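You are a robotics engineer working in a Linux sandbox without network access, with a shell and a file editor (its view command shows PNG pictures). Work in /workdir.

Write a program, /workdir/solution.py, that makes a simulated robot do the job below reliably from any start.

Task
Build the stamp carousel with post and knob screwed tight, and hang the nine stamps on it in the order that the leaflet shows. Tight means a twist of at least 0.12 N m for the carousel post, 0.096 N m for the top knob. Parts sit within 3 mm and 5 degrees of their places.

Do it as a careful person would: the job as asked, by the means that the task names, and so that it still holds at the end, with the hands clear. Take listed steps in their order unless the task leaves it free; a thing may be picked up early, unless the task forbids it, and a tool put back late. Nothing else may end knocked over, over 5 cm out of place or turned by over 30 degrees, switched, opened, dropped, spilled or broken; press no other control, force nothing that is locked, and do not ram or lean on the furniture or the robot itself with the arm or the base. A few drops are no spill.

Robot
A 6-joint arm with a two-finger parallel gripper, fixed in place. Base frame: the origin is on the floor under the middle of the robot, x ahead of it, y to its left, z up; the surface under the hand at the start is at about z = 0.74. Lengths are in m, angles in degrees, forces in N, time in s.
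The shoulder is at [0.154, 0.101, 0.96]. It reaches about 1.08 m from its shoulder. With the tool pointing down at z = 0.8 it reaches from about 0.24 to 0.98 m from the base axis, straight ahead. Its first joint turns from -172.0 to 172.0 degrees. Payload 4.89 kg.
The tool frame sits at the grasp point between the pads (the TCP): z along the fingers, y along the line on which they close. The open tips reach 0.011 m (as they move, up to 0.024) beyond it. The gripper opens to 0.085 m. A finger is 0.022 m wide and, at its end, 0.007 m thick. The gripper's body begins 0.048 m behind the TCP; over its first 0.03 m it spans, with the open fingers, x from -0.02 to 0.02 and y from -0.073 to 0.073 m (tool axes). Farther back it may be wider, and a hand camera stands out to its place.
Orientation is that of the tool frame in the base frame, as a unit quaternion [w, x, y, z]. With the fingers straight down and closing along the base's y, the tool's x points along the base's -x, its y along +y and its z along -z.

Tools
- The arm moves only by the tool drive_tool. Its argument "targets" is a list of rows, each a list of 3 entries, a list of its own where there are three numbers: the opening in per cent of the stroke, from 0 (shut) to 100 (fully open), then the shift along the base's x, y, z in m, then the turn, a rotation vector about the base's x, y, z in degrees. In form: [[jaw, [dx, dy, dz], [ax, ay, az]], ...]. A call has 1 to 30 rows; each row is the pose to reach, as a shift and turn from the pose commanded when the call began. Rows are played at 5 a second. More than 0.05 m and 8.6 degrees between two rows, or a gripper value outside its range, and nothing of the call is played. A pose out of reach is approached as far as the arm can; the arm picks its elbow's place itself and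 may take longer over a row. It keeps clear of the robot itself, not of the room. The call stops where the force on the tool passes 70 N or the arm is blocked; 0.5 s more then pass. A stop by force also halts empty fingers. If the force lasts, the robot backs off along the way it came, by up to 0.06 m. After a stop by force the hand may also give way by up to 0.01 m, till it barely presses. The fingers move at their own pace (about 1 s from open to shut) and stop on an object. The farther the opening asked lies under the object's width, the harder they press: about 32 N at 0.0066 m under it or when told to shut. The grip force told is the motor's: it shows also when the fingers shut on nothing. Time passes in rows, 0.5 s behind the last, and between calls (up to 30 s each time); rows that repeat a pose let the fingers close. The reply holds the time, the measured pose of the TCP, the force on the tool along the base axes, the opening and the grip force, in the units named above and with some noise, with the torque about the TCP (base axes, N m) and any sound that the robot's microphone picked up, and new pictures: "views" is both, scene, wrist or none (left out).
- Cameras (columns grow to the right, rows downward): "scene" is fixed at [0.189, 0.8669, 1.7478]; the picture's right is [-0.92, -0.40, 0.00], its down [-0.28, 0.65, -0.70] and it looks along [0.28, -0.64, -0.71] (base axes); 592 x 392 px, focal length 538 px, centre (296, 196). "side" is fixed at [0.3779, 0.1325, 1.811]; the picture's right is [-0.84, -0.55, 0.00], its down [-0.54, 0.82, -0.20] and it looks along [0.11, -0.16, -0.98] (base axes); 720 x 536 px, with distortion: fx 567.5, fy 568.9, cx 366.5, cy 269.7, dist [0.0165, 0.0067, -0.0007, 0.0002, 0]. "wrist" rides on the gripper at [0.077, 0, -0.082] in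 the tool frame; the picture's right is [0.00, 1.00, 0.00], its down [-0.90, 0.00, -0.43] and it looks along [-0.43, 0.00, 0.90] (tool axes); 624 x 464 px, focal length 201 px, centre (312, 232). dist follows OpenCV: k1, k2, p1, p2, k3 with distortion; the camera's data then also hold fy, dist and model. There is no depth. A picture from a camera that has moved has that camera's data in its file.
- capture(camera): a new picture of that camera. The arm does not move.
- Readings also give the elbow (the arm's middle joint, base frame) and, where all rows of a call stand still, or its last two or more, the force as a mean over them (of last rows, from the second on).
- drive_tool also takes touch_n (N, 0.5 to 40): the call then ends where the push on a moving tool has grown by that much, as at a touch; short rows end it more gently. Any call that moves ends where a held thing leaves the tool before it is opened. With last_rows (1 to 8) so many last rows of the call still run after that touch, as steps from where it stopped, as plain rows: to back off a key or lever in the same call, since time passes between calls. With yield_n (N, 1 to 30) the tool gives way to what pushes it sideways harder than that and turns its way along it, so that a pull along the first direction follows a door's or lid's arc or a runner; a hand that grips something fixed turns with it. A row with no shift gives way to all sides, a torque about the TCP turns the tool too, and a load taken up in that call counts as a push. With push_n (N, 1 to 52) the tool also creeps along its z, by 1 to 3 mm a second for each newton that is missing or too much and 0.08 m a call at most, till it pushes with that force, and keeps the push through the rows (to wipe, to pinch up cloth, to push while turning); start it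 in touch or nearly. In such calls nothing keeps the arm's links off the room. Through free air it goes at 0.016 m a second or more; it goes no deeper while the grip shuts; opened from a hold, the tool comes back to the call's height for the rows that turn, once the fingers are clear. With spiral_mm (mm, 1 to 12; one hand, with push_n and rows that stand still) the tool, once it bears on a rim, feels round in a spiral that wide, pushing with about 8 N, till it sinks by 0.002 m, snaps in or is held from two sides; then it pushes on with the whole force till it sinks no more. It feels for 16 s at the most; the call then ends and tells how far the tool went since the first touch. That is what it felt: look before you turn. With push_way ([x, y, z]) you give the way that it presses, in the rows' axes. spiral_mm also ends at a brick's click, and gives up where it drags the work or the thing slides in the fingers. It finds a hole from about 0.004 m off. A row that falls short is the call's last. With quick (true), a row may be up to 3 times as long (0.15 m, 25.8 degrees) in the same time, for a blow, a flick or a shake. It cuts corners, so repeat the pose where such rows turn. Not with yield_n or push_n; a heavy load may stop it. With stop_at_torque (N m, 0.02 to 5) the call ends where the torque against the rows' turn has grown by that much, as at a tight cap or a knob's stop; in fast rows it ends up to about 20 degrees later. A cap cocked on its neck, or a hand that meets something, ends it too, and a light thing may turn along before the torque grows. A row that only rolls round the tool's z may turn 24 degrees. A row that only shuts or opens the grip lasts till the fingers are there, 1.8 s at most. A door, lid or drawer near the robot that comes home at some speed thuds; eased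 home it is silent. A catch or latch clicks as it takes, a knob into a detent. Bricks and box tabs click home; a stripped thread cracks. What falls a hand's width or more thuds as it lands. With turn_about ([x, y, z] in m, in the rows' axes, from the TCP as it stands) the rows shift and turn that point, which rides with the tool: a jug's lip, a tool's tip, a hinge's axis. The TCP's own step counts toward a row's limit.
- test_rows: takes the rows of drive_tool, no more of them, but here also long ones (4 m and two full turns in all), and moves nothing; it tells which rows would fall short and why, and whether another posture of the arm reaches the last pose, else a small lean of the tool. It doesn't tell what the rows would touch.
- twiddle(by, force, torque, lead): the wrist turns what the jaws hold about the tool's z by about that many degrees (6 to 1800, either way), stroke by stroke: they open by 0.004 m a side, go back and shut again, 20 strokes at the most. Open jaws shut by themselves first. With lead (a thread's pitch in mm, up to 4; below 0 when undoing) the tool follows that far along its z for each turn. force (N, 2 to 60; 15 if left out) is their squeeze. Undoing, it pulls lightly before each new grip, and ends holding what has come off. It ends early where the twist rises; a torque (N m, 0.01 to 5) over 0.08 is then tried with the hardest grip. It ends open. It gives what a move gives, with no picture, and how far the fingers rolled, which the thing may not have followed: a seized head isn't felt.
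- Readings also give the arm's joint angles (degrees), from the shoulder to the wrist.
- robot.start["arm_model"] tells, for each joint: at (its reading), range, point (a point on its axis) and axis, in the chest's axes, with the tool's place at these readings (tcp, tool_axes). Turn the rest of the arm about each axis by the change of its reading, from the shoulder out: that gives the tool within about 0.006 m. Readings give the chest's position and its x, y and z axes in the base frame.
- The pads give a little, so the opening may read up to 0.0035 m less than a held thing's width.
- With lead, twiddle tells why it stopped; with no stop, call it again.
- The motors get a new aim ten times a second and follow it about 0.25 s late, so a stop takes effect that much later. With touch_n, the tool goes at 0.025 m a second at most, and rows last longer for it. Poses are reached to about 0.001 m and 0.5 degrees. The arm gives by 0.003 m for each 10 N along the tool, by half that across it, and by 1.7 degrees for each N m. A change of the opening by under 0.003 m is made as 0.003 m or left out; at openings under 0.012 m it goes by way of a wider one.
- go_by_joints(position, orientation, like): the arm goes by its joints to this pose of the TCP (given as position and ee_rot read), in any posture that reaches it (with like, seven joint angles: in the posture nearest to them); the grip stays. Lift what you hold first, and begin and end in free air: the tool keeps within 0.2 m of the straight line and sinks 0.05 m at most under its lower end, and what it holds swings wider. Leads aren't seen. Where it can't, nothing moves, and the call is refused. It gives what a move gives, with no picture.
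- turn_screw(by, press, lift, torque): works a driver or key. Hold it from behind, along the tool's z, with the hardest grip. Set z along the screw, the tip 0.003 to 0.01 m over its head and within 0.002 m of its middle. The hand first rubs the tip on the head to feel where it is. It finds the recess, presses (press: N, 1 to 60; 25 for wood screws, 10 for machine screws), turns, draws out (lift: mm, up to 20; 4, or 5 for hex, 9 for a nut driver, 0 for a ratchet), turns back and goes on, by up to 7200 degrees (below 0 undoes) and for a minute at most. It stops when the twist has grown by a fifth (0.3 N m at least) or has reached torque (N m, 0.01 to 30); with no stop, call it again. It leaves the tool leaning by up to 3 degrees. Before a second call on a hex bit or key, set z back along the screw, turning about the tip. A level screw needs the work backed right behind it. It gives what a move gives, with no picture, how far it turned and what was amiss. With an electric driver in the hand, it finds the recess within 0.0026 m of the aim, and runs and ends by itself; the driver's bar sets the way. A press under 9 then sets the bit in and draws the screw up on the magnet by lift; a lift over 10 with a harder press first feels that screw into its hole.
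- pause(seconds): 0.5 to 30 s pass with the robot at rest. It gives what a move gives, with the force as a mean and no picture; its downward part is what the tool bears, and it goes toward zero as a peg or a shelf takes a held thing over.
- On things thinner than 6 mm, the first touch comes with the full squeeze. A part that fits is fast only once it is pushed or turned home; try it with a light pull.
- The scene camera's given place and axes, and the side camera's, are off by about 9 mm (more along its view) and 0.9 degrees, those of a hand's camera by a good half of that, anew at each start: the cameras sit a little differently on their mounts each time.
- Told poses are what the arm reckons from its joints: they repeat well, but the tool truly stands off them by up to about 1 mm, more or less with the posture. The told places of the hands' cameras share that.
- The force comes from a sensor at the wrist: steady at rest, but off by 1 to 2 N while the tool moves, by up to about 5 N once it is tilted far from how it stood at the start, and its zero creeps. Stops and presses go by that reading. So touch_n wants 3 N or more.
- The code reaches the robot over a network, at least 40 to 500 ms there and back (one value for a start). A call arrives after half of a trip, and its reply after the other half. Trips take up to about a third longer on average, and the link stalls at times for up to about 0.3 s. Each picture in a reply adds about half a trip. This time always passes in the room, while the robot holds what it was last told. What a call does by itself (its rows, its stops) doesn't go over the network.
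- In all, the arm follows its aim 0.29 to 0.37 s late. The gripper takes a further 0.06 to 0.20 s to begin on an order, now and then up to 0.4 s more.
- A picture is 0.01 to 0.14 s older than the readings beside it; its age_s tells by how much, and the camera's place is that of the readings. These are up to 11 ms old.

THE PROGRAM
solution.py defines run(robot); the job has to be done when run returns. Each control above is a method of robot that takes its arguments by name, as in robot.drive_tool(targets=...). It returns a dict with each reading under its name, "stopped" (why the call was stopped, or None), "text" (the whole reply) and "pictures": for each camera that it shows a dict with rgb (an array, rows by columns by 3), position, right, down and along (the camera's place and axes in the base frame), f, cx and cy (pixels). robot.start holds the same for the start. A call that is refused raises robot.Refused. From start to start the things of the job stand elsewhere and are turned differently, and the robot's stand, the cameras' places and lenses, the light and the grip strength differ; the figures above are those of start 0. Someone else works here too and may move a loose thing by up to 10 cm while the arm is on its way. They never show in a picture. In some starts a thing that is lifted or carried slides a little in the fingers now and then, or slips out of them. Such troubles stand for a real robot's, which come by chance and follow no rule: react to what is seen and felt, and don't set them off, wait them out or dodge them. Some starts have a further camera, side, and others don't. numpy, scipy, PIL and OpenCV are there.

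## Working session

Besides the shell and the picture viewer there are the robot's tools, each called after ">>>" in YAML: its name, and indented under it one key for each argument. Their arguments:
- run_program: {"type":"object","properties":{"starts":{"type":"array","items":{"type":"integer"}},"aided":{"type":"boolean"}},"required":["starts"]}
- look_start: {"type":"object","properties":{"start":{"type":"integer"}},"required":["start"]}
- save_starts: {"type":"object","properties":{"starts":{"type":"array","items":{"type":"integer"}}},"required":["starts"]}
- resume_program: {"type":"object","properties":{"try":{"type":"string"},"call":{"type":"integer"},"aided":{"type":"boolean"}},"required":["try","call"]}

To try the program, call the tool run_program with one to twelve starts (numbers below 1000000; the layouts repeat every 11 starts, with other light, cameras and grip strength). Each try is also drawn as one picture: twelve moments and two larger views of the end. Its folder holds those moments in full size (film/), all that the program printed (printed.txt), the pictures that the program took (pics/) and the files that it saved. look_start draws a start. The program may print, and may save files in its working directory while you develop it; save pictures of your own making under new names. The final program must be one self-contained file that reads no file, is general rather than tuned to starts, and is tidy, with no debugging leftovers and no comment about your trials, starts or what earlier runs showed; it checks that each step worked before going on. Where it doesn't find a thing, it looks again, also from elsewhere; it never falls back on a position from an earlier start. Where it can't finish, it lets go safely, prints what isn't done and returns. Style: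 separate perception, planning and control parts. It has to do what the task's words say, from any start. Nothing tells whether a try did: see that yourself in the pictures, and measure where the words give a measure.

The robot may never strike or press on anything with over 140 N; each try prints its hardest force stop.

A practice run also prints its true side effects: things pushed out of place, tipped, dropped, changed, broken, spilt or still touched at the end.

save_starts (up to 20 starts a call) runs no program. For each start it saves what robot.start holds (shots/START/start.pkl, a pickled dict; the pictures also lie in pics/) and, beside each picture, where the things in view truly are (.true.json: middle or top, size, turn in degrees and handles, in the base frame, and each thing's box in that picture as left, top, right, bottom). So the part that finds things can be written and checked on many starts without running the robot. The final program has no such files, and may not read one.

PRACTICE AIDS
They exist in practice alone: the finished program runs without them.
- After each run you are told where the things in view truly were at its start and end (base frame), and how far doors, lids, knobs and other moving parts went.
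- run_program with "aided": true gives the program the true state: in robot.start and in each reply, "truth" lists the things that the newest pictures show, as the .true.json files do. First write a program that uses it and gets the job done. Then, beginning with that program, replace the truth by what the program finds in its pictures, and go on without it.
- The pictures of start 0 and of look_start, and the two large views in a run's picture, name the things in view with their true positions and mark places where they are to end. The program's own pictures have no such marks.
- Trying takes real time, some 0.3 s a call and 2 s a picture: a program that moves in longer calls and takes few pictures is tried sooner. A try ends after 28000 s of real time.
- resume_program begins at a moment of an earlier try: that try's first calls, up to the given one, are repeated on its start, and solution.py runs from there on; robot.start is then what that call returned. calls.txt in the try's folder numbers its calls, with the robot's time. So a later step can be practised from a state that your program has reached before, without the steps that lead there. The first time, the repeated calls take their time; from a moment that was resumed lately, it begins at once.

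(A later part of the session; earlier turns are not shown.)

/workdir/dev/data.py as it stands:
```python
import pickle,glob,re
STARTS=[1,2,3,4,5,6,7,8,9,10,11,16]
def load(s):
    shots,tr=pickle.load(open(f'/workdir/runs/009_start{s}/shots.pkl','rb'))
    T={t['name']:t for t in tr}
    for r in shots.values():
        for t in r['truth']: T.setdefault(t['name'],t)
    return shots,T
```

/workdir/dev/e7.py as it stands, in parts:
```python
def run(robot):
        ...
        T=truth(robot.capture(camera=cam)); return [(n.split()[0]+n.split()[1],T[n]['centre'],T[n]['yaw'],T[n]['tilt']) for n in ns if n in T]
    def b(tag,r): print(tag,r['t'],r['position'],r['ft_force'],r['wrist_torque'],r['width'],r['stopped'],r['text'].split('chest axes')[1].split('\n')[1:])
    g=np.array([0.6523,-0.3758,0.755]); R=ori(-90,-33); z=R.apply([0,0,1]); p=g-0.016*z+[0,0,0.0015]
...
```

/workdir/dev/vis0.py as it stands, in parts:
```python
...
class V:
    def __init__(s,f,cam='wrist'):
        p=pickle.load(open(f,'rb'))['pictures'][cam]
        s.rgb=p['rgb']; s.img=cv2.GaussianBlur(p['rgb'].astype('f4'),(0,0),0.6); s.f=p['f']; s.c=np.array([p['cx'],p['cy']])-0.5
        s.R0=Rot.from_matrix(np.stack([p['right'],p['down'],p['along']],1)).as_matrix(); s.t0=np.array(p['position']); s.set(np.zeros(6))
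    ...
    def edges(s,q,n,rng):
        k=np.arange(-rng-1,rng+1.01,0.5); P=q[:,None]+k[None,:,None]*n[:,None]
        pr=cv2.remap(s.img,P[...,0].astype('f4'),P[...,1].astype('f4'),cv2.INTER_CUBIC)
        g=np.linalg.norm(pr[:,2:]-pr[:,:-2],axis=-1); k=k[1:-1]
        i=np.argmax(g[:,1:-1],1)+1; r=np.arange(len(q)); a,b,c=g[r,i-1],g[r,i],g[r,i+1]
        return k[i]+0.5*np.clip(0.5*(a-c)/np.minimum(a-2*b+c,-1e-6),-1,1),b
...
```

View /workdir/viz/a.png

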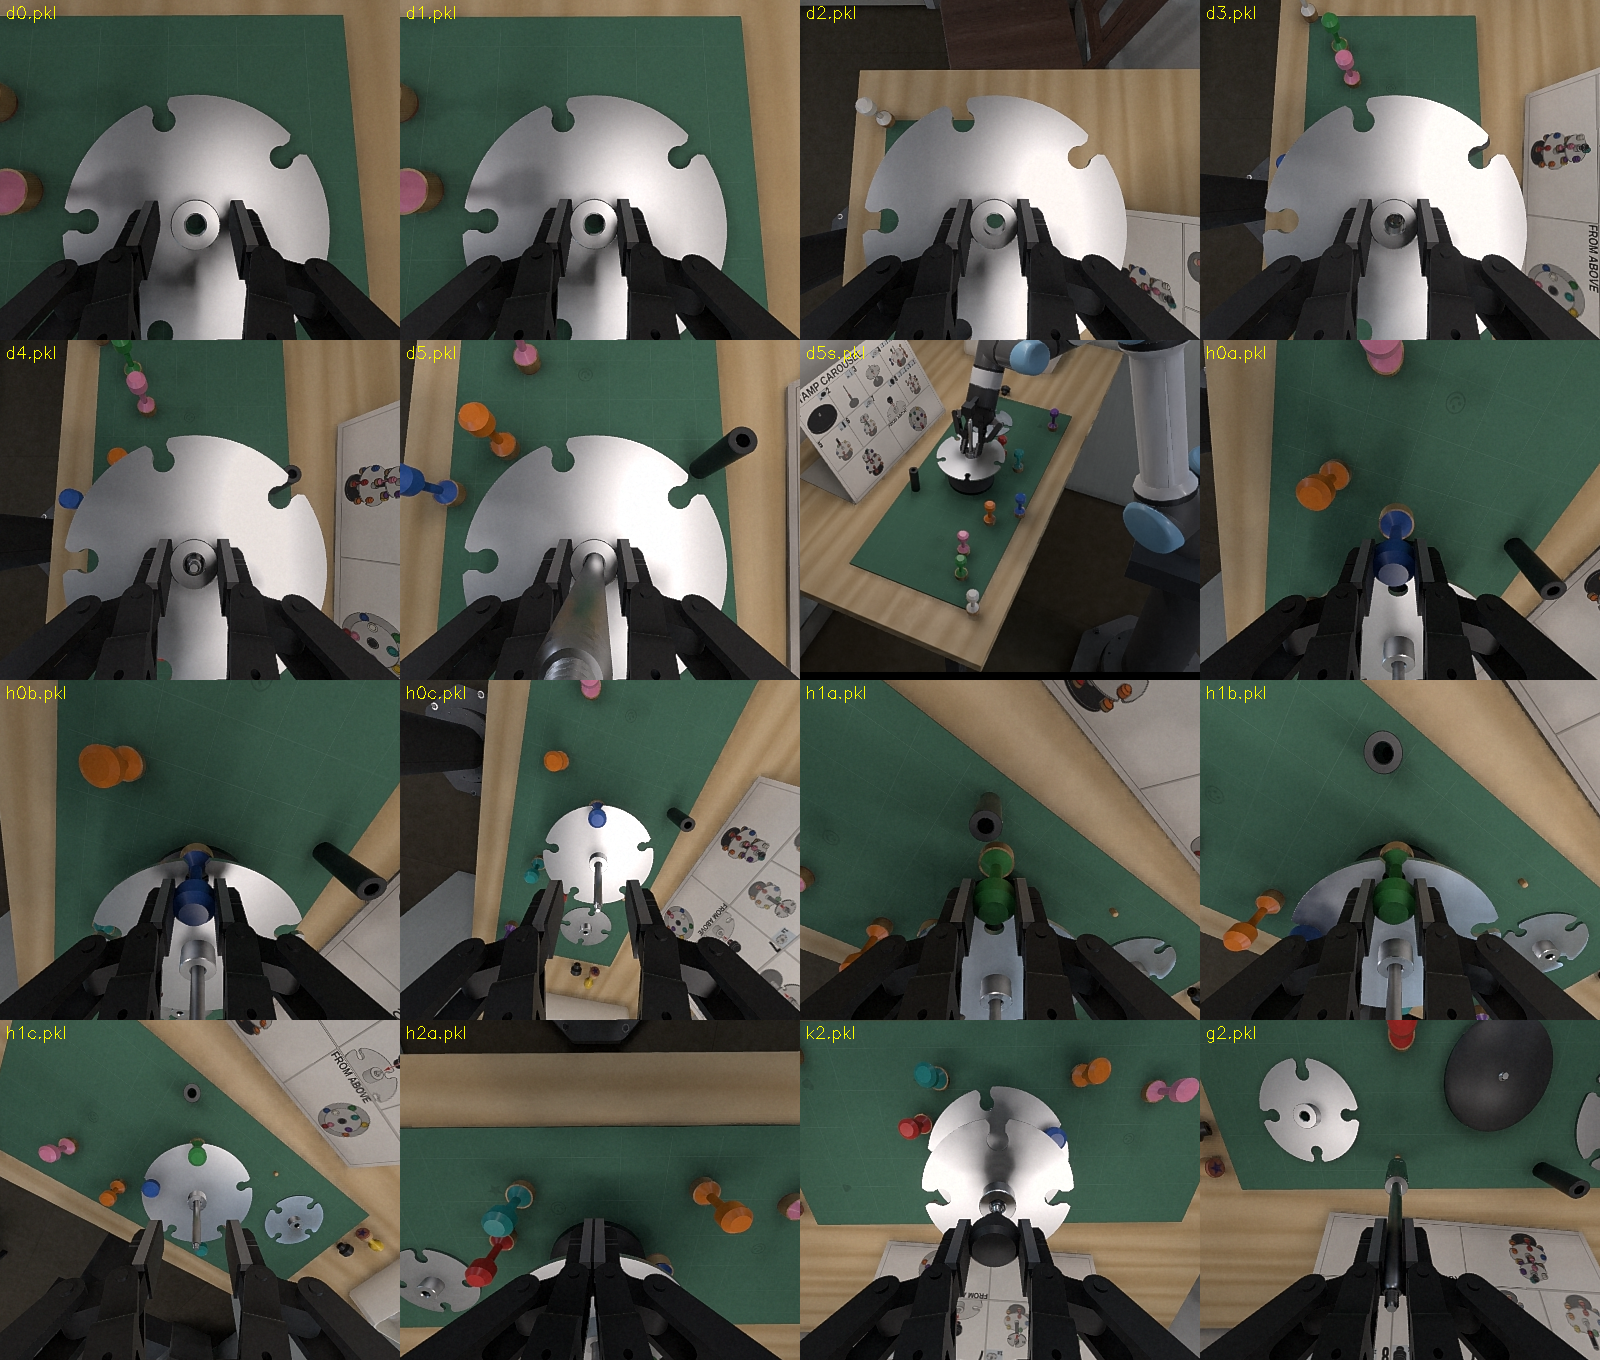

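```bash
mkdir -p /workdir/src && cd /workdir && cat > src/a_model.py <<'E'
"""Builds the stamp carousel and hangs the nine stamps on it, guided by the wrist camera.

The file has five parts: the model of parts and hand, perception, planning, control and the job.
Lengths are in metres (drawings in millimetres), angles in degrees. A frame is a 4 x 4 matrix.
A hand pose is (x, y, z, yaw, pitch) of the TCP; at yaw 0 and pitch 0 the fingers point down and
the camera is on the robot's side, and a positive pitch lowers the camera's side.
"""
import itertools
from dataclasses import dataclass

import cv2
import numpy as np
from scipy import ndimage
from scipy.optimize import least_squares
from scipy.spatial.transform import Rotation

# ======================================================================================
# Model: frames, parts and the hand
# ======================================================================================

MM = 1e-3
UP = np.array([0.0, 0.0, 1.0])
TABLE_HEIGHT = 0.74
BOARD_THICKNESS = 6 * MM
STROKE = 85 * MM


class Trouble(Exception):
    """A step did not work out."""


def length(vectors):
    return np.linalg.norm(vectors, axis=-1)


def unit(vectors):
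    return vectors / np.maximum(length(vectors), 1e-12)[..., None]


def wrap(angle, period=360.0):
    return (angle + period / 2) % period - period / 2


def heading(angle):
    angle = np.radians(angle)
    return np.stack([np.cos(angle), np.sin(angle), np.zeros_like(angle)], -1)


def bearing(vector):
    return np.degrees(np.arctan2(vector[..., 1], vector[..., 0]))


def frame(origin, yaw=0.0, lean=0.0, spin=0.0):
    """Frames whose z leans from the vertical towards `yaw`, then spun about that z."""
    origin = np.asarray(origin, float)
    shape = np.broadcast_shapes(origin.shape[:-1], np.shape(yaw), np.shape(lean), np.shape(spin))
    angles = np.stack([np.broadcast_to(a, shape) for a in (yaw, lean, spin)], -1).reshape(-1, 3)
    result = np.zeros(shape + (4, 4))
    result[..., :3, :3] = Rotation.from_euler("ZYZ", angles, degrees=True).as_matrix().reshape(shape + (3, 3))
    result[..., :3, 3] = origin
    result[..., 3, 3] = 1.0
    return result


def rigid(shift, rotation_vector):
    result = np.eye(4)
    result[:3, :3] = Rotation.from_rotvec(rotation_vector, degrees=True).as_matrix()
    result[:3, 3] = shift
    return result


def hand_frame(hand):
    hand = np.asarray(hand, float)
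    return frame(hand[..., :3], hand[..., 3], 180.0 - hand[..., 4])


def apply(frames, points):
    return points @ np.swapaxes(frames[..., :3, :3], -1, -2) + frames[..., None, :3, 3]


def invert(one_frame):
    return np.linalg.inv(one_frame)


def lean_of(one_frame):
    return np.degrees(np.arccos(np.clip(one_frame[2, 2], -1, 1)))


def ring(radius, height, count=36):
    return radius * heading(np.arange(count) * 360.0 / count) + height * UP


class Shape:
    """A turned part, drawn as (radius, height) from its bottom to its top.

    grips: (height on the axis, how far the finger tips may pass it, width there).
    rests: the leans at which it can rest on a table. painted: the heights that bear its colour.
    """

    def __init__(self, profile, grips=(), rests=(0,), painted=(0, 999), slots=0, slot_radius=0):
        self.profile = np.array(profile, float) * MM
        self.grips = np.array(grips, float) * MM
        self.rests = rests
        self.painted = np.array(painted) * MM
        self.slots = slots
        self.slot_radius = slot_radius * MM
        self.radius, self.height = self.profile.max(0)
        self.rings = np.array([ring(r, z) for r, z in self.profile])
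        self.sections = [i for i in range(len(self.profile) - 1) if self.profile[i + 1, 1] > self.profile[i, 1]]
        self.skin = self._skin()

    def radius_at(self, height):
        return np.interp(height, self.profile[:, 1], self.profile[:, 0])

    def rest_height(self, lean):
        """Height of the part's bottom centre above the surface on which it rests."""
        lean = np.radians(lean)
        return np.max(self.profile[:, 0] * np.sin(lean) - self.profile[:, 1] * np.cos(lean))

    def distance(self, points):
        """Distance from the part of points given in its own frame."""
        radial, height = length(points[..., :2]), points[..., 2]
        nearest = np.full(radial.shape, np.inf)
        for i in self.sections:
            (r0, z0), (r1, z1) = self.profile[i:i + 2]
            out, over = radial - max(r0, r1), np.maximum(z0 - height, height - z1)
            gap = np.hypot(np.maximum(out, 0), np.maximum(over, 0)) + np.minimum(np.maximum(out, over), 0)
            nearest = np.minimum(nearest, gap)
        return nearest

    def outline(self, eye):
        """Points of the silhouette seen from `eye`, and the directions that lead out of it."""
        corners = np.vstack([[0, 0], self.profile, [0, self.height]])
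        runs = np.diff(corners, axis=0)
        normals = unit(runs[:, ::-1] * [1, -1])
        offsets = (normals * corners[:-1]).sum(1) - normals[:, 1] * eye[2]
        points, outward = [], []
        for start, run, normal, offset in zip(corners, runs, normals, offsets):
            reach = normal[0] * length(eye[:2])
            if reach > abs(offset):
                count = max(1, int(length(run) / (2.5 * MM)))
                stations = start + run * ((np.arange(count) + 0.5) / count)[:, None]
                for side in (-1, 1):
                    way = heading(bearing(eye) + side * np.degrees(np.arccos(offset / reach)))
                    points.append(stations[:, :1] * way + stations[:, 1:] * UP)
                    outward.append(np.tile(normal[0] * way + normal[1] * UP, (count, 1)))
        for i, (radius, height) in enumerate(self.profile):
            if runs[i, 0] * runs[i + 1, 1] > runs[i, 1] * runs[i + 1, 0]:
                ways = ring(1.0, 0.0, int(np.clip(radius / (0.35 * MM), 16, 150)))
                facing = normals[i:i + 2, :1] * (ways @ eye) > offsets[i:i + 2, None]
                ways = ways[(facing[0] != facing[1]) & self._off_slots(ways, radius)]
                rim = radius * ways + height * UP
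                across = unit(np.cross(np.cross(UP, ways), rim - eye))
                middle = normals[i] + normals[i + 1]
                points.append(rim)
                outward.append(across * np.sign((across * (middle[0] * ways + middle[1] * UP)).sum(1))[:, None])
        return np.vstack(points), np.vstack(outward)

    def keyholes(self, eye):
        """Edges of a disc's keyholes seen from above, and the directions into the holes."""
        round_part = heading(np.linspace(60, 300, 13))
        points = [self.slot_radius * heading(0.0) + 8 * MM * round_part]
        inward = [-round_part]
        for side, along in itertools.product((-1, 1), (7.0, 9.0, 11.0)):
            points.append([[self.slot_radius + along * MM, side * 5.8 * MM, 0]])
            inward.append([[0, -side, 0]])
        turns = frame(np.zeros(3), np.arange(self.slots) * 360.0 / self.slots)
        points, inward = (apply(turns, np.vstack(v)).reshape(-1, 3) for v in (points, inward))
        wall_hidden = ((eye - points) * inward).sum(1) < 0
        return points + np.outer(wall_hidden, PLATE * UP), inward

    def _off_slots(self, ways, radius):
        if not self.slots or radius < self.slot_radius:
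            return np.ones(len(ways), bool)
        return np.radians(np.abs(wrap(bearing(ways), 360.0 / self.slots))) * radius > 11 * MM

    def _skin(self):
        corners = np.vstack([[0, 0], self.profile, [0, self.height]])
        rings = []
        for start, end in zip(corners, corners[1:]):
            for radius, height in np.linspace(start, end, 1 + int(length(end - start) / (18 * MM)), endpoint=False):
                rings.append(ring(radius, height, 1 + int(radius / (2 * MM))))
        return np.vstack(rings)


PLATE = 3 * MM
FOOT = Shape([(60, 0), (60, 8), (50, 14), (30, 20), (4, 22), (4, 30)])
PEG = Shape([(4, 0), (4, 10)])
POST = Shape([(11, 0), (11, 60), (5, 60), (5, 170), (3, 170), (3, 178)],
             grips=[(151, 23, 10), (48, 9, 22)], rests=(0, 90))
LARGE_DISC = Shape([(85, 0), (85, 3), (13.5, 3), (13.5, 20)], grips=[(19, 14.5, 27)], slots=5, slot_radius=70)
SMALL_DISC = Shape([(61, 0), (61, 3), (13.5, 3), (13.5, 20)], grips=[(19, 14.5, 27)], slots=4, slot_radius=46)
SPACER = Shape([(12, 0), (12, 70)], grips=[(54, 11.5, 24)], rests=(0, 90))
KNOB = Shape([(8, 0), (8, 10), (15, 10), (15, 26)], grips=[(18, 9, 30)], rests=(0, 66, 180))
STAMP = Shape([(14, 0), (14, 14), (12, 14), (4.5, 22), (4.5, 45), (12.5, 53), (12.5, 64), (9, 69)],
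              grips=[(58.5, 9, 25)], rests=(0, 91.5, 180), painted=(14, 69))


@dataclass(eq=False)
class Part:
    name: str
    shape: Shape
    colour: str
    pose: np.ndarray = None
    loose: bool = True

    @property
    def middle(self):
        return self.pose[:3, 3] + self.pose[:3, 2] * self.shape.height / 2


def finger_tip(opening):
    """How far the finger tips reach beyond the TCP."""
    return np.sqrt(57 ** 2 - (opening / MM / 2 - 5.3) ** 2) * MM - 33 * MM


def hand_blocks(opening):
    """Fingers and palm as blocks in the tool frame: 2 x 2 x 2 corners each."""
    tip, half = finger_tip(opening) / MM, opening / MM / 2
    levels = [(tip, half, half + 8, 11), (tip - 36, half, half + 14, 11), (tip - 38, half, half + 24, 19),
              (-50, 0.6 * half, half + 36, 20), (-72, 0, 62 + half / 4, 20), (-100, 0, 45, 20)]
    blocks = [[[[(x, side * y, z) for x in (-wide, wide)] for y in (inner, outer)] for z, inner, outer, wide in pair]
              for side in (-1, 1) for pair in zip(levels, levels[1:])]
    blocks.append([[[(x, y, z) for x in (-wide, wide)] for y in (-30, 30)] for z, wide in ((-48, 20), (-85, 36))])
    return np.array(blocks, float) * MM
E
cat > src/b_view.py <<'E'


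# ======================================================================================
# Perception
# ======================================================================================

class View:
    """A wrist picture with the frame of the camera that took it."""

    def __init__(self, reply, sight):
        picture = reply["pictures"]["wrist"]
        self.sight = sight
        self.focal = np.array([picture["f"], picture.get("fy") or picture["f"]])
        self.centre = np.array([picture["cx"], picture["cy"]]) - 0.5
        rgb = np.ascontiguousarray(picture["rgb"])
        if picture.get("dist") is not None:
            lens = np.array([[self.focal[0], 0, self.centre[0]], [0, self.focal[1], self.centre[1]], [0, 0, 1]])
            rgb = cv2.undistort(rgb, lens, np.array(picture["dist"], float))
        self.image = cv2.GaussianBlur(rgb.astype(np.float32), (0, 0), 0.7)
        self.told = np.eye(4)
        axes = np.stack([picture["right"], picture["down"], picture["along"]], 1)
        self.told[:3, :3] = Rotation.from_matrix(axes).as_matrix()
        self.told[:3, 3] = picture["position"]
        self.tool = tool_frame(reply)
        self.opening = float(np.clip(reply["width"], 0, STROKE))
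        self._classes = None

    @property
    def camera(self):
        return self.told @ self.sight.mount

    @property
    def eye(self):
        return self.camera[:3, 3]

    def pixels(self, points):
        """Pixels of points given in the camera's frame."""
        return self.centre + self.focal * points[..., :2] / np.maximum(points[..., 2:], 0.01)

    def project(self, points):
        camera = self.camera
        return self.pixels((points - camera[:3, 3]) @ camera[:3, :3])

    def share(self, colour):
        """For each pixel, how surely it has that colour."""
        if self._classes is None:
            self._classes = self.sight.palette.index(self.image)
        return self.sight.palette.tables[colour][self._classes]

    def blank(self, value=0.0):
        return np.full(self.image.shape[:2], value, np.float32)

    def paint(self, canvas, points, value):
        hull = cv2.convexHull(np.round(self.project(points.reshape(-1, 3)) * 16).astype(np.int32))
        cv2.fillConvexPoly(canvas, hull, float(value), shift=4)

    def silhouette(self, shape, pose, between=(0, np.inf)):
        canvas = self.blank()
        for i in shape.sections:
            if between[0] < shape.profile[i:i + 2, 1].mean() < between[1]:
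                self.paint(canvas, apply(pose, shape.rings[i:i + 2]), 1)
        return canvas

    def cover(self, parts=()):
        """For each pixel, the height below which the hand or one of the parts hides things."""
        canvas = self.blank()
        pieces = [apply(part.pose, part.shape.rings[i:i + 2]) for part in parts for i in part.shape.sections]
        camera = self.camera
        for piece in sorted(pieces, key=lambda points: points[..., 2].max()):
            if ((piece - camera[:3, 3]) @ camera[:3, 2]).min() > 0.01:
                self.paint(canvas, piece, piece[..., 2].max())
        for block in hand_blocks(self.opening):
            self.paint(canvas, apply(self.tool, block), OUT_OF_SIGHT)
        canvas[[0, 1, -2, -1]] = canvas[:, [0, 1, -2, -1]] = OUT_OF_SIGHT
        return cv2.dilate(canvas, np.ones((3, 3)))

    def steps(self, pixels, normals, reach):
        """Offsets along each normal, and how sharply the colour changes at each."""
        offsets = np.arange(-reach - 1.0, reach + 1.1, 0.5)
        line = (pixels[:, None] + offsets[:, None] * normals[:, None]).astype(np.float32)
        colours = cv2.remap(self.image, line[..., 0], line[..., 1], cv2.INTER_CUBIC)
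        return offsets[1:-1], length(colours[:, 2:] - colours[:, :-2])

    def nearest_edges(self, pixels, normals, reach):
        """Offset of the clearest edge near each pixel along its normal, and the edge's strength."""
        offsets, steps = self.steps(pixels, normals, reach)
        left, here, right = steps[:, :-2], steps[:, 1:-1], steps[:, 2:]
        offsets = offsets[1:-1]
        peaks = np.where((here >= left) & (here > right), here, 0)
        pick = np.arange(len(pixels)), np.argmax(np.minimum(peaks, 30) / (1 + (offsets / reach) ** 2), 1)
        bend = np.minimum(left[pick] - 2 * here[pick] + right[pick], -1e-6)
        return offsets[pick[1]] + 0.25 * np.clip((left[pick] - right[pick]) / bend, -2, 2), peaks[pick]


OUT_OF_SIGHT = 9.0
CLEAR_EDGE = 12.0


def tool_frame(reply):
    w, x, y, z = reply["ee_rot"]
    return rigid(reply["position"], Rotation.from_quat([x, y, z, w]).as_rotvec(degrees=True))


def sample(image, pixels):
    columns = np.clip(np.round(pixels[..., 0]), 0, image.shape[1] - 1).astype(int)
    rows = np.clip(np.round(pixels[..., 1]), 0, image.shape[0] - 1).astype(int)
    return image[rows, columns]


def visible_outline(view, shape, pose, cover):
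    """The shape's unhidden edge points in its own frame, their pixels and their normals."""
    eye = apply(invert(pose), view.eye[None])[0]
    points, outward = shape.outline(eye)
    pixels, normals = edge_pixels(view, pose, points, outward)
    free = np.ones(len(points), bool)
    if isinstance(shape, Shape):
        free = sample(view.silhouette(shape, pose), pixels + 2 * normals) == 0
        if shape.slots:
            holes, inward = shape.keyholes(eye)
            points, outward = np.vstack([points, holes]), np.vstack([outward, inward])
            pixels, normals = edge_pixels(view, pose, points, outward)
            free = np.concatenate([free, np.ones(len(holes), bool)])
    heights = apply(pose, points)[:, 2]
    for side in (-1.5, 1.5):
        free &= sample(cover, pixels + side * normals) < heights + 4 * MM
    return points[free], pixels[free], normals[free]


def edge_pixels(view, pose, points, outward):
    """Pixels of edge points and the edges' normals in the picture."""
    seen = invert(view.camera) @ pose
    points, outward = apply(seen, points), outward @ seen[:3, :3].T
    planes = np.cross(points, np.cross(outward, points))
    return view.pixels(points), unit(planes[:, :2])


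def fit_edges(arrange, start, spread, reaches):
    """Adjusts parameters until the outlines that they give lie on the pictures' edges.

    arrange(parameters) lists (view, cover, shape, pose). Returns the parameters and the share
    of the outlines that found an edge.
    """
    start, spread = np.array(start, float), np.array(spread, float)
    scaled, support = np.zeros(len(start)), 0.0
    for reach in reaches:
        matches = []
        for view, cover, shape, pose in arrange(start + scaled * spread):
            points, pixels, normals = visible_outline(view, shape, pose, cover)
            offsets, strengths = view.nearest_edges(pixels, normals, reach) if len(points) else np.zeros((2, 0))
            weights = np.clip(strengths / CLEAR_EDGE - 0.3, 0, 1)
            matches.append((points, pixels + offsets[:, None] * normals, normals, weights))

        def misses(trial):
            return np.concatenate([
                ((view.project(apply(pose, points)) - found) * normals).sum(1)
                for (view, _, _, pose), (points, found, normals, _) in zip(arrange(start + trial * spread), matches)])

        weights = np.concatenate([match[3] for match in matches])
        if weights.sum() < 8:
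            return start, 0.0
        miss = misses(scaled)
        slopes = np.stack([(misses(scaled + 0.01 * step) - miss) / 0.01 for step in np.eye(len(start))], 1)
        change = np.zeros(len(start))
        for _ in range(8):
            trust = weights / (1 + ((miss + slopes @ change) / (0.25 * reach)) ** 2)
            normal_matrix = slopes.T @ (trust[:, None] * slopes) + np.eye(len(start))
            change = -np.linalg.solve(normal_matrix, slopes.T @ (trust * miss) + scaled)
        scaled = scaled + change
        support = np.mean(weights * (np.abs(miss + slopes @ change) < 1.0))
    return start + scaled * spread, support
E
cat > dev/t1.py <<'E'
import sys,pickle; sys.path.insert(0,'/workdir/dev')
exec(open('/workdir/src/a_model.py').read()); exec(open('/workdir/src/b_view.py').read())
from data import *
from PIL import Image
class S: mount=np.eye(4)
SH={'stamp':STAMP,'large':LARGE_DISC,'small':SMALL_DISC,'knob':KNOB,'spacer':SPACER,'post':POST,'foot':FOOT}
def parts(T):
    out={}
    for n,t in T.items():
        for k,sh in SH.items():
            if k in n.split() and 'leaflet' not in n and t.get('tilt',0)<5:
                z=0.746
                out[n]=Part(n,sh,n.split()[0],frame([*t['centre'][:2],z],t['yaw']))
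    return out
def draw(v,ps,sc=4,crop=None,cov=None):
    im=cv2.resize(v.image.clip(0,255).astype('u1'),None,fx=sc,fy=sc,interpolation=cv2.INTER_CUBIC)
    for p in ps:
        c=v.cover([q for q in ps if q is not p]) if cov is None else cov
        pts,px,n=visible_outline(v,p.shape,p.pose,c)
        for q in px: cv2.circle(im,tuple(np.round((q+0.5)*sc-0.5).astype(int).tolist()),1,(255,0,255),-1)
    h=cv2.resize((v.cover()>8).astype('u1'),None,fx=sc,fy=sc,interpolation=cv2.INTER_NEAREST)
    im[cv2.morphologyEx(h,cv2.MORPH_GRADIENT,np.ones((2,2)))>0]=(0,255,255)
    if crop: im=im[crop[1]*sc:crop[3]*sc,crop[0]*sc:crop[2]*sc]
    return im
if __name__=='__main__':
    sh,T=load(11); print([(n,t['centre'],t['size'],t['yaw'],t['tilt']) for n,t in T.items() if 'disc' in n or 'foot' in n or 'board' in n or 'yellow' in n or 'knob' in n])
    P=parts(T); ps=list(P.values()); sg=S()
    vs=[View(sh[k],sg) for k in sh if k.startswith(('cal','s'))]
    import time; t0=time.time()
    cov={id(v):v.cover() for v in vs}
    use=[p for p in ps if p.shape in (LARGE_DISC,SMALL_DISC,STAMP)]
    def arrange(x):
        sg.mount=rigid(x[:3],x[3:6]); out=[]
        for i,p in enumerate(use):
            pose=frame([x[7+3*i],x[8+3*i],x[6]],x[9+3*i])
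            out+=[(v,cov[id(v)],p.shape,pose) for v in vs if length(v.project(pose[:3,3])-v.centre)<260]
        return out
    x0=[0]*6+[0.746]+sum([[*p.pose[:2,3],bearing(p.pose[:3,0])] for p in use],[])
    x,s=fit_edges(arrange,x0,[5e-3]*3+[.5]*3+[5e-3]+[2e-3,2e-3,3]*len(use),(8,8,5,3,2,1.5,1.5)); arrange(x)
    print(x[:3]*1e3,x[3:6],x[6],s,time.time()-t0)
    for i,p in enumerate(use):
        print(p.name,((x[7+3*i:9+3*i]-p.pose[:2,3])*1e3).round(1),round(x[9+3*i]-bearing(p.pose[:3,0]),1)); p.pose=frame([x[7+3*i],x[8+3*i],x[6]],x[9+3*i])
    pickle.dump(sg.mount,open('/workdir/dev/m11.pkl','wb'))
    a=draw(View(sh['cal1'],sg),ps,3,(0,20,624,300)); b=np.hstack([draw(View(sh[k],sg),ps,1) for k in ('s0','jaw50','jaw30')])
    Image.fromarray(np.vstack([a,b])).save('/workdir/viz/a.png')
E
python3 dev/t1.py
```

```text
[('large slotted disc', [0.633, 0.202, 0.756], [0.17, 0.169, 0.02], -90.0, 0), ('yellow wooden stamp', [0.703, -0.398, 0.753], [0.028, 0.028, 0.069], 177.0, 92), ('small slotted disc', [0.637, -0.223, 0.756], [0.12, 0.12, 0.02], -90.0, 0), ('top knob', [0.653, -0.371, 0.753], [0.03, 0.03, 0.026], -159.0, 66), ('carousel foot', [0.597, 0.002, 0.761], [0.12, 0.12, 0.03], -90.0, 0), ('green work board', [0.587, 0.002, 0.748], [0.7, 0.31, 0.016], -90.0, 0)]
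[-2.88671928  2.76277593 -1.56986026] [ 0.23868247 -0.25517895 -0.04238931] 0.7463274772168365 0.7519692396955605 2.7867016792297363
large slotted disc [-0.   1.1] -10.0
red wooden stamp [ 0.3 -0.3] 0.0
orange wooden stamp [0.6 0.1] 0.0
green wooden stamp [0.5 0.2] 0.0
blue wooden stamp [0.6 0.2] 0.0
small slotted disc [ 1.3 -2.6] 0.0
pink wooden stamp [ 0.7 -0.5] 0.0
purple wooden stamp [ 0.  -0.5] 0.0
teal wooden stamp [ 0.2 -0.1] 0.0
white wooden stamp [0.5 0.2] 0.0
```

View /workdir/viz/a.png

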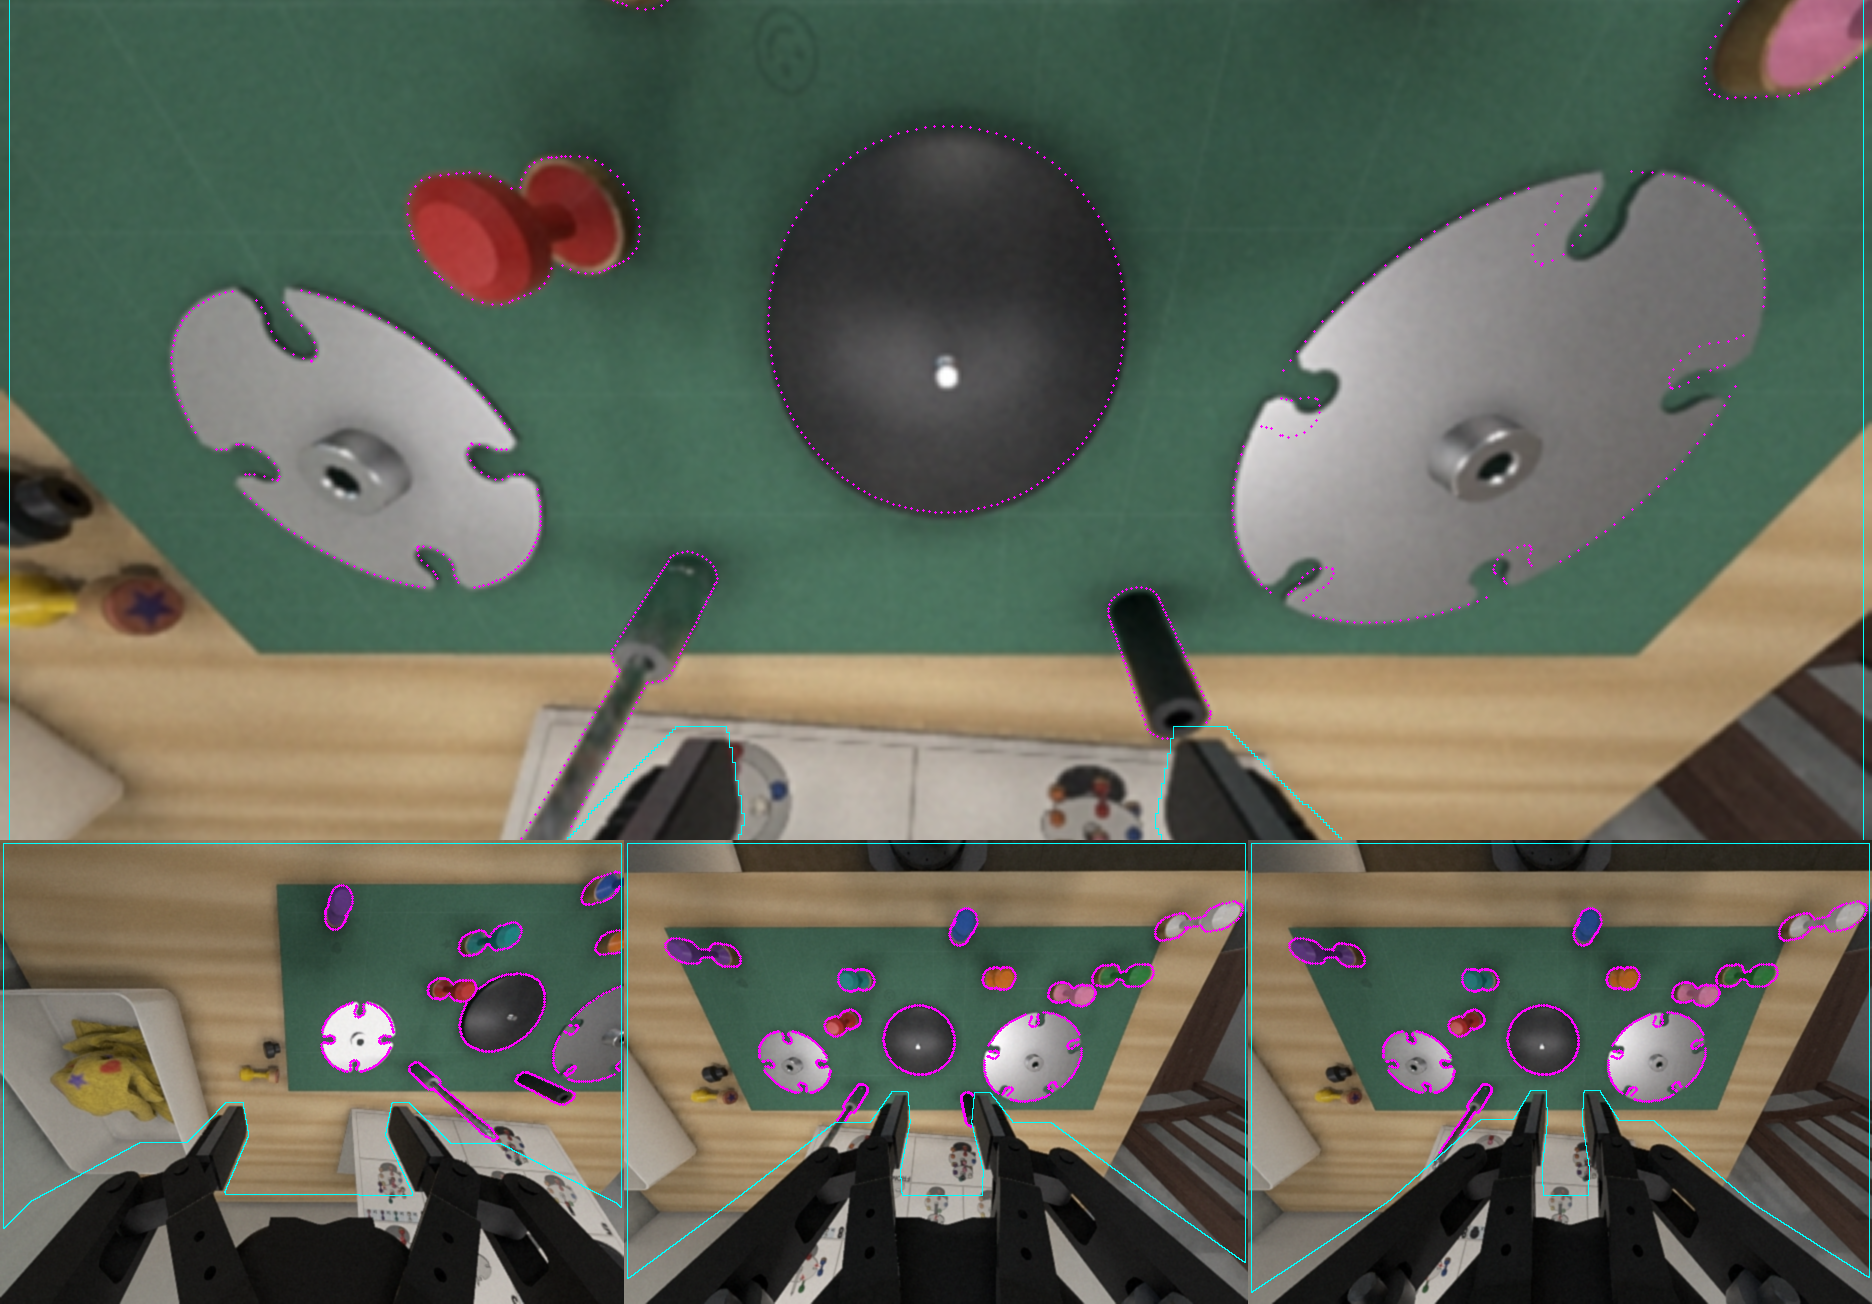

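```bash
cd /workdir && python3 - <<'E'
import re
s=open('src/a_model.py').read()
s=s.replace('''        return np.vstack(points), np.vstack(outward)

    def keyholes(self, eye):
        """Edges of a disc's keyholes seen from above, and the directions into the holes."""
        round_part = heading(np.linspace(60, 300, 13))
        points = [self.slot_radius * heading(0.0) + 8 * MM * round_part]
        inward = [-round_part]
        for side, along in itertools.product((-1, 1), (7.0, 9.0, 11.0)):
            points.append([[self.slot_radius + along * MM, side * 5.8 * MM, 0]])
            inward.append([[0, -side, 0]])
        turns = frame(np.zeros(3), np.arange(self.slots) * 360.0 / self.slots)
        points, inward = (apply(turns, np.vstack(v)).reshape(-1, 3) for v in (points, inward))
        wall_hidden = ((eye - points) * inward).sum(1) < 0
        return points + np.outer(wall_hidden, PLATE * UP), inward

    def _off_slots(self, ways, radius):
        if not self.slots or radius < self.slot_radius:
            return np.ones(len(ways), bool)
        return np.radians(np.abs(wrap(bearing(ways), 360.0 / self.slots))) * radius > 11 * MM
''','''        return np.vstack(points), np.vstack(outward)
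''')
s=s.replace("ways = ways[(facing[0] != facing[1]) & self._off_slots(ways, radius)]","ways = ways[facing[0] != facing[1]]")
s=s.replace(''', painted=(0, 999), slots=0, slot_radius=0):''',''', painted=(0, 999)):''')
s=s.replace('''        self.slots = slots
        self.slot_radius = slot_radius * MM
''','')
s=s.replace('''PLATE = 3 * MM
''','''class Disc(Shape):
    """A plate with a hub and keyholes round its rim; the first keyhole lies along its x."""

    PLATE = 3 * MM

    def __init__(self, radius, slots):
        super().__init__([(radius, 0), (radius, 3), (13.5, 3), (13.5, 20)], grips=[(19, 14.5, 27)])
        self.slots = slots
        self.slot_pitch = 360.0 / slots
        self.slot_radius = self.radius - 15 * MM
        mouth = np.degrees(11 * MM / self.radius)
        rim = heading(np.linspace(mouth, self.slot_pitch - mouth, 20))
        hole = heading(np.linspace(60, 300, 13))
        sides = np.array([(along, side * 5.8, 0) for along in (7, 9, 11) for side in (-1, 1)]) * MM
        points = np.vstack([self.radius * rim, np.vstack([8 * MM * hole, sides]) + [self.slot_radius, 0, 0]])
        outward = np.vstack([rim, -hole, -unit(sides * [0, 1, 0])])
        turns = frame(np.zeros(3), np.arange(slots) * self.slot_pitch)
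        self.edges = apply(turns, points).reshape(-1, 3) + self.PLATE * UP, apply(turns, outward).reshape(-1, 3)

    def outline(self, eye):
        """The edges of the plate's upper face, which stand out more than its silhouette."""
        points, outward = self.edges
        across = unit(np.cross(np.cross(UP, outward), points - eye))
        return points, across * np.sign((across * outward).sum(1))[:, None]


''')
s=s.replace("Shape([(85, 0), (85, 3), (13.5, 3), (13.5, 20)], grips=[(19, 14.5, 27)], slots=5, slot_radius=70)","Disc(85, 5)")
s=s.replace("Shape([(61, 0), (61, 3), (13.5, 3), (13.5, 20)], grips=[(19, 14.5, 27)], slots=4, slot_radius=46)","Disc(61, 4)")
open('src/a_model.py','w').write(s)
s=open('src/b_view.py').read()
a=s.index("    if isinstance(shape, Shape):"); b=s.index("    heights = apply(pose")
s=s[:a]+'''    if type(shape) is Shape:
        free = sample(view.silhouette(shape, pose), pixels + 2 * normals) == 0
'''+s[b:]
s=s.replace('''    planes = np.cross(points, np.cross(outward, points))
    return view.pixels(points), unit(planes[:, :2])''','''    return view.pixels(points), unit(outward[:, :2])''')
open('src/b_view.py','w').write(s)
E
sed -i "s/frame(\[\*t\['centre'\]\[:2\],z\],t\['yaw'\])/frame([*t['centre'][:2],z],t['yaw']-90)/" dev/t1.py
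cat > dev/t2.py <<'E'
exec(open('/workdir/dev/t1.py').read().split("if __name__")[0])
out={}
for st in STARTS:
    sh,T=load(st); P=parts(T); ps=list(P.values()); sg=S()
    vs=[View(sh[k],sg) for k in sh if k.startswith(('cal','s'))]
    use=ps
    cov={(id(v),id(p)):v.cover([q for q in ps if q is not p]) for v in vs for p in use}
    def arrange(x):
        sg.mount=rigid(x[:3],x[3:6]); out=[]
        for i,p in enumerate(use):
            pose=frame([x[7+3*i],x[8+3*i],x[6]],x[9+3*i])
            out+=[(v,cov[id(v),id(p)],p.shape,pose) for v in vs if length(v.project(p.pose[:3,3])-v.centre)<260]
        return out
    x0=[0]*6+[0.746]+sum([[*p.pose[:2,3],bearing(p.pose[:3,0])] for p in use],[])
    x,s=fit_edges(arrange,x0,[5e-3]*3+[.5]*3+[5e-3]+[2e-3,2e-3,3]*len(use),(8,8,5,3,2,1.5,1.5)); A=arrange(x)
    print(st,(x[:3]*1e3).round(1),x[3:6].round(2),x[6].round(4),round(s,2),end=' ')
    for i,p in enumerate(use):
        if p.shape is not STAMP: print(p.name[:10].split()[-1][:4] if 'carousel' in p.name else p.name[:5],((x[7+3*i:9+3*i]-p.pose[:2,3])*1e3).round(1),round(x[9+3*i]-bearing(p.pose[:3,0]),1) if 'disc' in p.name else '',end=' ')
        p.pose=frame([x[7+3*i],x[8+3*i],x[6]],x[9+3*i])
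    print()
    res=[]
    for v,c,shp,pose in A:
        pts,px,n=visible_outline(v,shp,pose,c)
        if len(pts):
            o,w=v.nearest_edges(px,n,2); d=length(apply(pose,pts)-v.eye)/200.8
            res+=[([k for k in SH if SH[k] is shp][0],round(length(a[:2])*1e3),round(a[2]*1e3),b*e*1e3,c_) for a,b,c_,e in zip(pts,o,w,d)]
    out[st]=(sg.mount,{n:p.pose for n,p in P.items()},res)
pickle.dump(out,open('/workdir/dev/cal.pkl','wb'))
import collections
D=collections.defaultdict(list)
for st in out:
    for k,r,z,o,w in out[st][2]:
        if k in('large','small'): r=r//6*6
        elif k in('post','spacer') and z not in(0,60,70,170,178): z=z//30*30+15
        elif k in('stamp','knob','foot'): z=z//3*3;r=r//3*3
        D[k,z,r].append((o,w))
for k in sorted(D):
    a=np.array(D[k]); g=a[a[:,1]>8]
    if len(g)>150: print(k,len(a),'off %.2f mad %.2f str %.0f'%(np.median(g[:,0]),np.median(abs(g[:,0]-np.median(g[:,0]))),np.median(a[:,1])),end=' | ')
E
time python3 dev/t2.py
```

```text
1 [-3.8  2.4  6.2] [-0.19 -0.29  0.29] 0.7465 0.82 space [-0.6  0.7]  large [-2.2 -0.3] -0.0 small [-1.1  0.3] -0.0 p [-1.3  0.2]  top k [-1.3  0.1]  f [-1.  0.]  
2 [-0.6 -1.5  3.8] [0.24 0.19 0.21] 0.7462 0.8 space [-1.4 -0.6]  large [-1.7 -0.6] -0.1 small [-1.  -0.7] -0.0 p [-1.  -0.8]  top k [-1.  -0.7]  f [-0.3 -0.7]  
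3 [ 0.1 -1.8  4. ] [-0.49 -0.42  0.25] 0.7474 0.8 space [ 1.3 -0.6]  large [1.  0.2] 0.2 small [ 1.7 -0.7] -0.0 p [ 1.6 -0.8]  top k [ 1.2 -0.7]  f [ 2.3 -0.4]  
4 [0.9 2.1 5.3] [-0.36  0.56  0.31] 0.7459 0.75 space [-2.3 -0.5]  large [-2.5 -1.1] -0.1 small [-1.6  0. ] -0.3 p [-1.5 -0.5]  f [-1.2 -0.4]  
5 [-2.7  1.3  1.3] [ 0.3  -0.28 -0.16] 0.747 0.83 space [0.3 1.4]  large [-0.7  0.2] 0.0 small [0.5 0.8] 0.2 p [0.3 0.7]  top k [0.2 0.3]  f [0.6 0.5]  
6 [0.8 0.7 1.3] [-0.32 -0.13  0.39] 0.7465 0.75 space [-0.8 -0.1]  large [-0.5 -1.4] -0.0 small [-0.7 -0.8] 0.0 p [-0.7 -0.9]  top k [-1.8  0. ]  f [ 0.  -0.7]  
7 [-1.1 -0.1  8.7] [ 0.18 -0.13 -0.25] 0.7469 0.8 space [ 0.8 -0.7]  large [-0.5 -1.4] -0.2 small [ 0.2 -1.4] 0.4 p [ 0.1 -1.3]  top k [ 0.8 -1.4]  f [ 0.5 -1.3]  
8 [-2.3  6.9 -5.8] [-0.26 -0.13  0.51] 0.7455 0.83 space [ 0.7 -0.1]  large [-0.2 -1.2] -0.2 small [-0.  -0.3] -0.0 p [ 0.3 -0.8]  top k [-0.1 -0.6]  f [ 0.8 -0.8]  
9 [ 1.8 -0.6 -5. ] [-0.01  0.21  0.06] 0.7465 0.77 space [-0.5  1.2]  large [-1.9 -0. ] 0.1 small [-0.8  0.7] -0.5 p [-0.7  0.3]  top k [-1.4  1. ]  f [-0.2  0.4]  Traceback (most recent call last):
  File "/workdir/dev/t2.py", line 15, in <module>
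    x,s=fit_edges(arrange,x0,[5e-3]*3+[.5]*3+[5e-3]+[2e-3,2e-3,3]*len(use),(8,8,5,3,2,1.5,1.5)); A=arrange(x)
        ~~~~~~~~~^^^^^^^^^^^^^^^^^^^^^^^^^^^^^^^^^^^^^^^^^^^^^^^^^^^^^^^^^^^^^^^^^^^^^^^^^^^^^^
  File "<string>", line 156, in fit_edges
ValueError: operands could not be broadcast together with shapes (9683,) (9833,) 

real	0m38.023s
user	0m44.560s
sys	0m0.943s
```

```bash
cd /workdir && python3 - <<'E'
s=open('dev/t2.py').read()
s=s.replace("    def arrange(x):","    near={id(p):[v for v in vs if length(v.project(p.pose[:3,3])-v.centre)<260] for p in use}\n    def arrange(x):")
s=s.replace("for v in vs if length(v.project(p.pose[:3,3])-v.centre)<260]\n        return","for v in near[id(p)]]\n        return")
open('dev/t2.py','w').write(s)
E
python3 dev/t2.py | tail -4
```

```text
10 [ 2.9  0.2 -5.7] [ 0.05 -0.65  0.03] 0.7471 0.77 space [0.9 1.4]  large [-1.7 -0.7] 0.1 small [-0.4  1.2] 0.2 p [-0.6  0.4]  top k [-1.7  1.2]  f [-0.2  0.3]  
11 [-3.   2.6 -1.1] [ 0.22 -0.23 -0.02] 0.7469 0.83 space [1.3 0.8]  large [-0.3 -0.4] 0.0 small [ 0.6 -0.4] -0.1 p [0.5 0.1]  f [0.9 0. ]  
16 [ 3.3 -2.1  3.8] [-0.23  0.14  0.05] 0.7473 0.73 space [-0.4  1.1]  large [-1.4 -1.6] -0.0 small [-0.4 -0.1] 0.1 p [-0.6 -0.6]  top k [-1.  -0.7]  f [-0.3 -0.7]  
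('foot', 0, 60) 3124 off -0.59 mad 0.63 str 24 | ('foot', 6, 60) 16922 off 0.68 mad 0.41 str 22 | ('knob', 0, 6) 398 off 0.95 mad 0.59 str 29 | ('knob', 9, 15) 1248 off -0.76 mad 0.58 str 27 | ('knob', 24, 15) 1466 off -2.09 mad 0.98 str 31 | ('large', 3, 60) 2360 off 0.46 mad 0.27 str 61 | ('large', 3, 66) 1852 off 0.52 mad 0.27 str 62 | ('large', 3, 72) 2754 off 0.56 mad 0.29 str 59 | ('large', 3, 78) 1813 off 0.35 mad 0.31 str 54 | ('large', 3, 84) 8868 off 0.10 mad 0.24 str 55 | ('post', 0, 11) 1566 off 0.05 mad 0.26 str 20 | ('post', 15, 11) 2449 off -0.06 mad 0.29 str 17 | ('post', 45, 11) 2443 off 0.19 mad 0.46 str 25 | ('post', 60, 11) 1141 off -1.02 mad 0.49 str 31 | ('post', 75, 5) 1651 off -0.48 mad 0.43 str 39 | ('post', 105, 5) 2001 off -0.42 mad 0.32 str 50 | ('post', 135, 5) 1283 off -0.39 mad 0.27 str 54 | ('post', 165, 3) 160 off -0.36 mad 0.77 str 31 | ('post', 165, 5) 598 off -0.31 mad 0.33 str 46 | ('post', 170, 5) 184 off -1.19 mad 0.72 str 37 | ('post', 178, 3) 288 off -1.86 mad 0.73 str 18 | ('small', 3, 36) 1513 off 0.63 mad 0.26 str 82 | ('small', 3, 42) 1203 off 0.63 mad 0.27 str 84 | ('small', 3, 48) 1782 off 0.59 mad 0.27 str 81 | ('small', 3, 54) 1174 off 0.46 mad 0.30 str 75 | ('small', 3, 60) 5772 off 0.27 mad 0.23 str 76 | ('spacer', 0, 12) 1529 off -0.19 mad 0.54 str 34 | ('spacer', 15, 12) 2216 off -1.03 mad 0.78 str 31 | ('spacer', 45, 12) 2110 off -1.05 mad 0.84 str 48 | ('spacer', 70, 12) 1464 off -1.96 mad 0.79 str 22 | ('spacer', 75, 12) 672 off -1.01 mad 0.88 str 49 | ('stamp', 0, 12) 12426 off -0.93 mad 0.54 str 13 | ('stamp', 3, 12) 1203 off -0.60 mad 0.71 str 30 | ('stamp', 6, 12) 1202 off -0.45 mad 0.61 str 35 | ('stamp', 9, 12) 1193 off -0.11 mad 0.49 str 36 | ('stamp', 12, 12) 9790 off -0.34 mad 0.60 str 33 | ('stamp', 15, 9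) 309 off -0.10 mad 0.97 str 35 | ('stamp', 18, 6) 154 off -0.24 mad 1.06 str 30 | ('stamp', 21, 3) 169 off -0.11 mad 0.83 str 26 | ('stamp', 24, 3) 188 off -0.39 mad 0.42 str 27 | ('stamp', 27, 3) 345 off -0.43 mad 0.38 str 31 | ('stamp', 30, 3) 513 off -0.47 mad 0.36 str 30 | ('stamp', 33, 3) 706 off -0.49 mad 0.36 str 28 | ('stamp', 36, 3) 707 off -0.37 mad 0.37 str 28 | ('stamp', 39, 3) 856 off -0.24 mad 0.42 str 33 | ('stamp', 48, 6) 176 off 1.34 mad 0.59 str 44 | ('stamp', 48, 9) 208 off 1.17 mad 0.53 str 43 | ('stamp', 51, 12) 5858 off 0.16 mad 0.43 str 30 | ('stamp', 54, 12) 1115 off -0.30 mad 0.38 str 34 | ('stamp', 57, 12) 1099 off -0.21 mad 0.38 str 36 | ('stamp', 60, 12) 1087 off -0.15 mad 0.35 str 37 | ('stamp', 63, 12) 8054 off -0.38 mad 0.44 str 36 | ('stamp', 66, 9) 729 off -1.39 mad 0.63 str 39 | ('stamp', 69, 9) 2271 off -1.92 mad 0.59 str 36 | 
```

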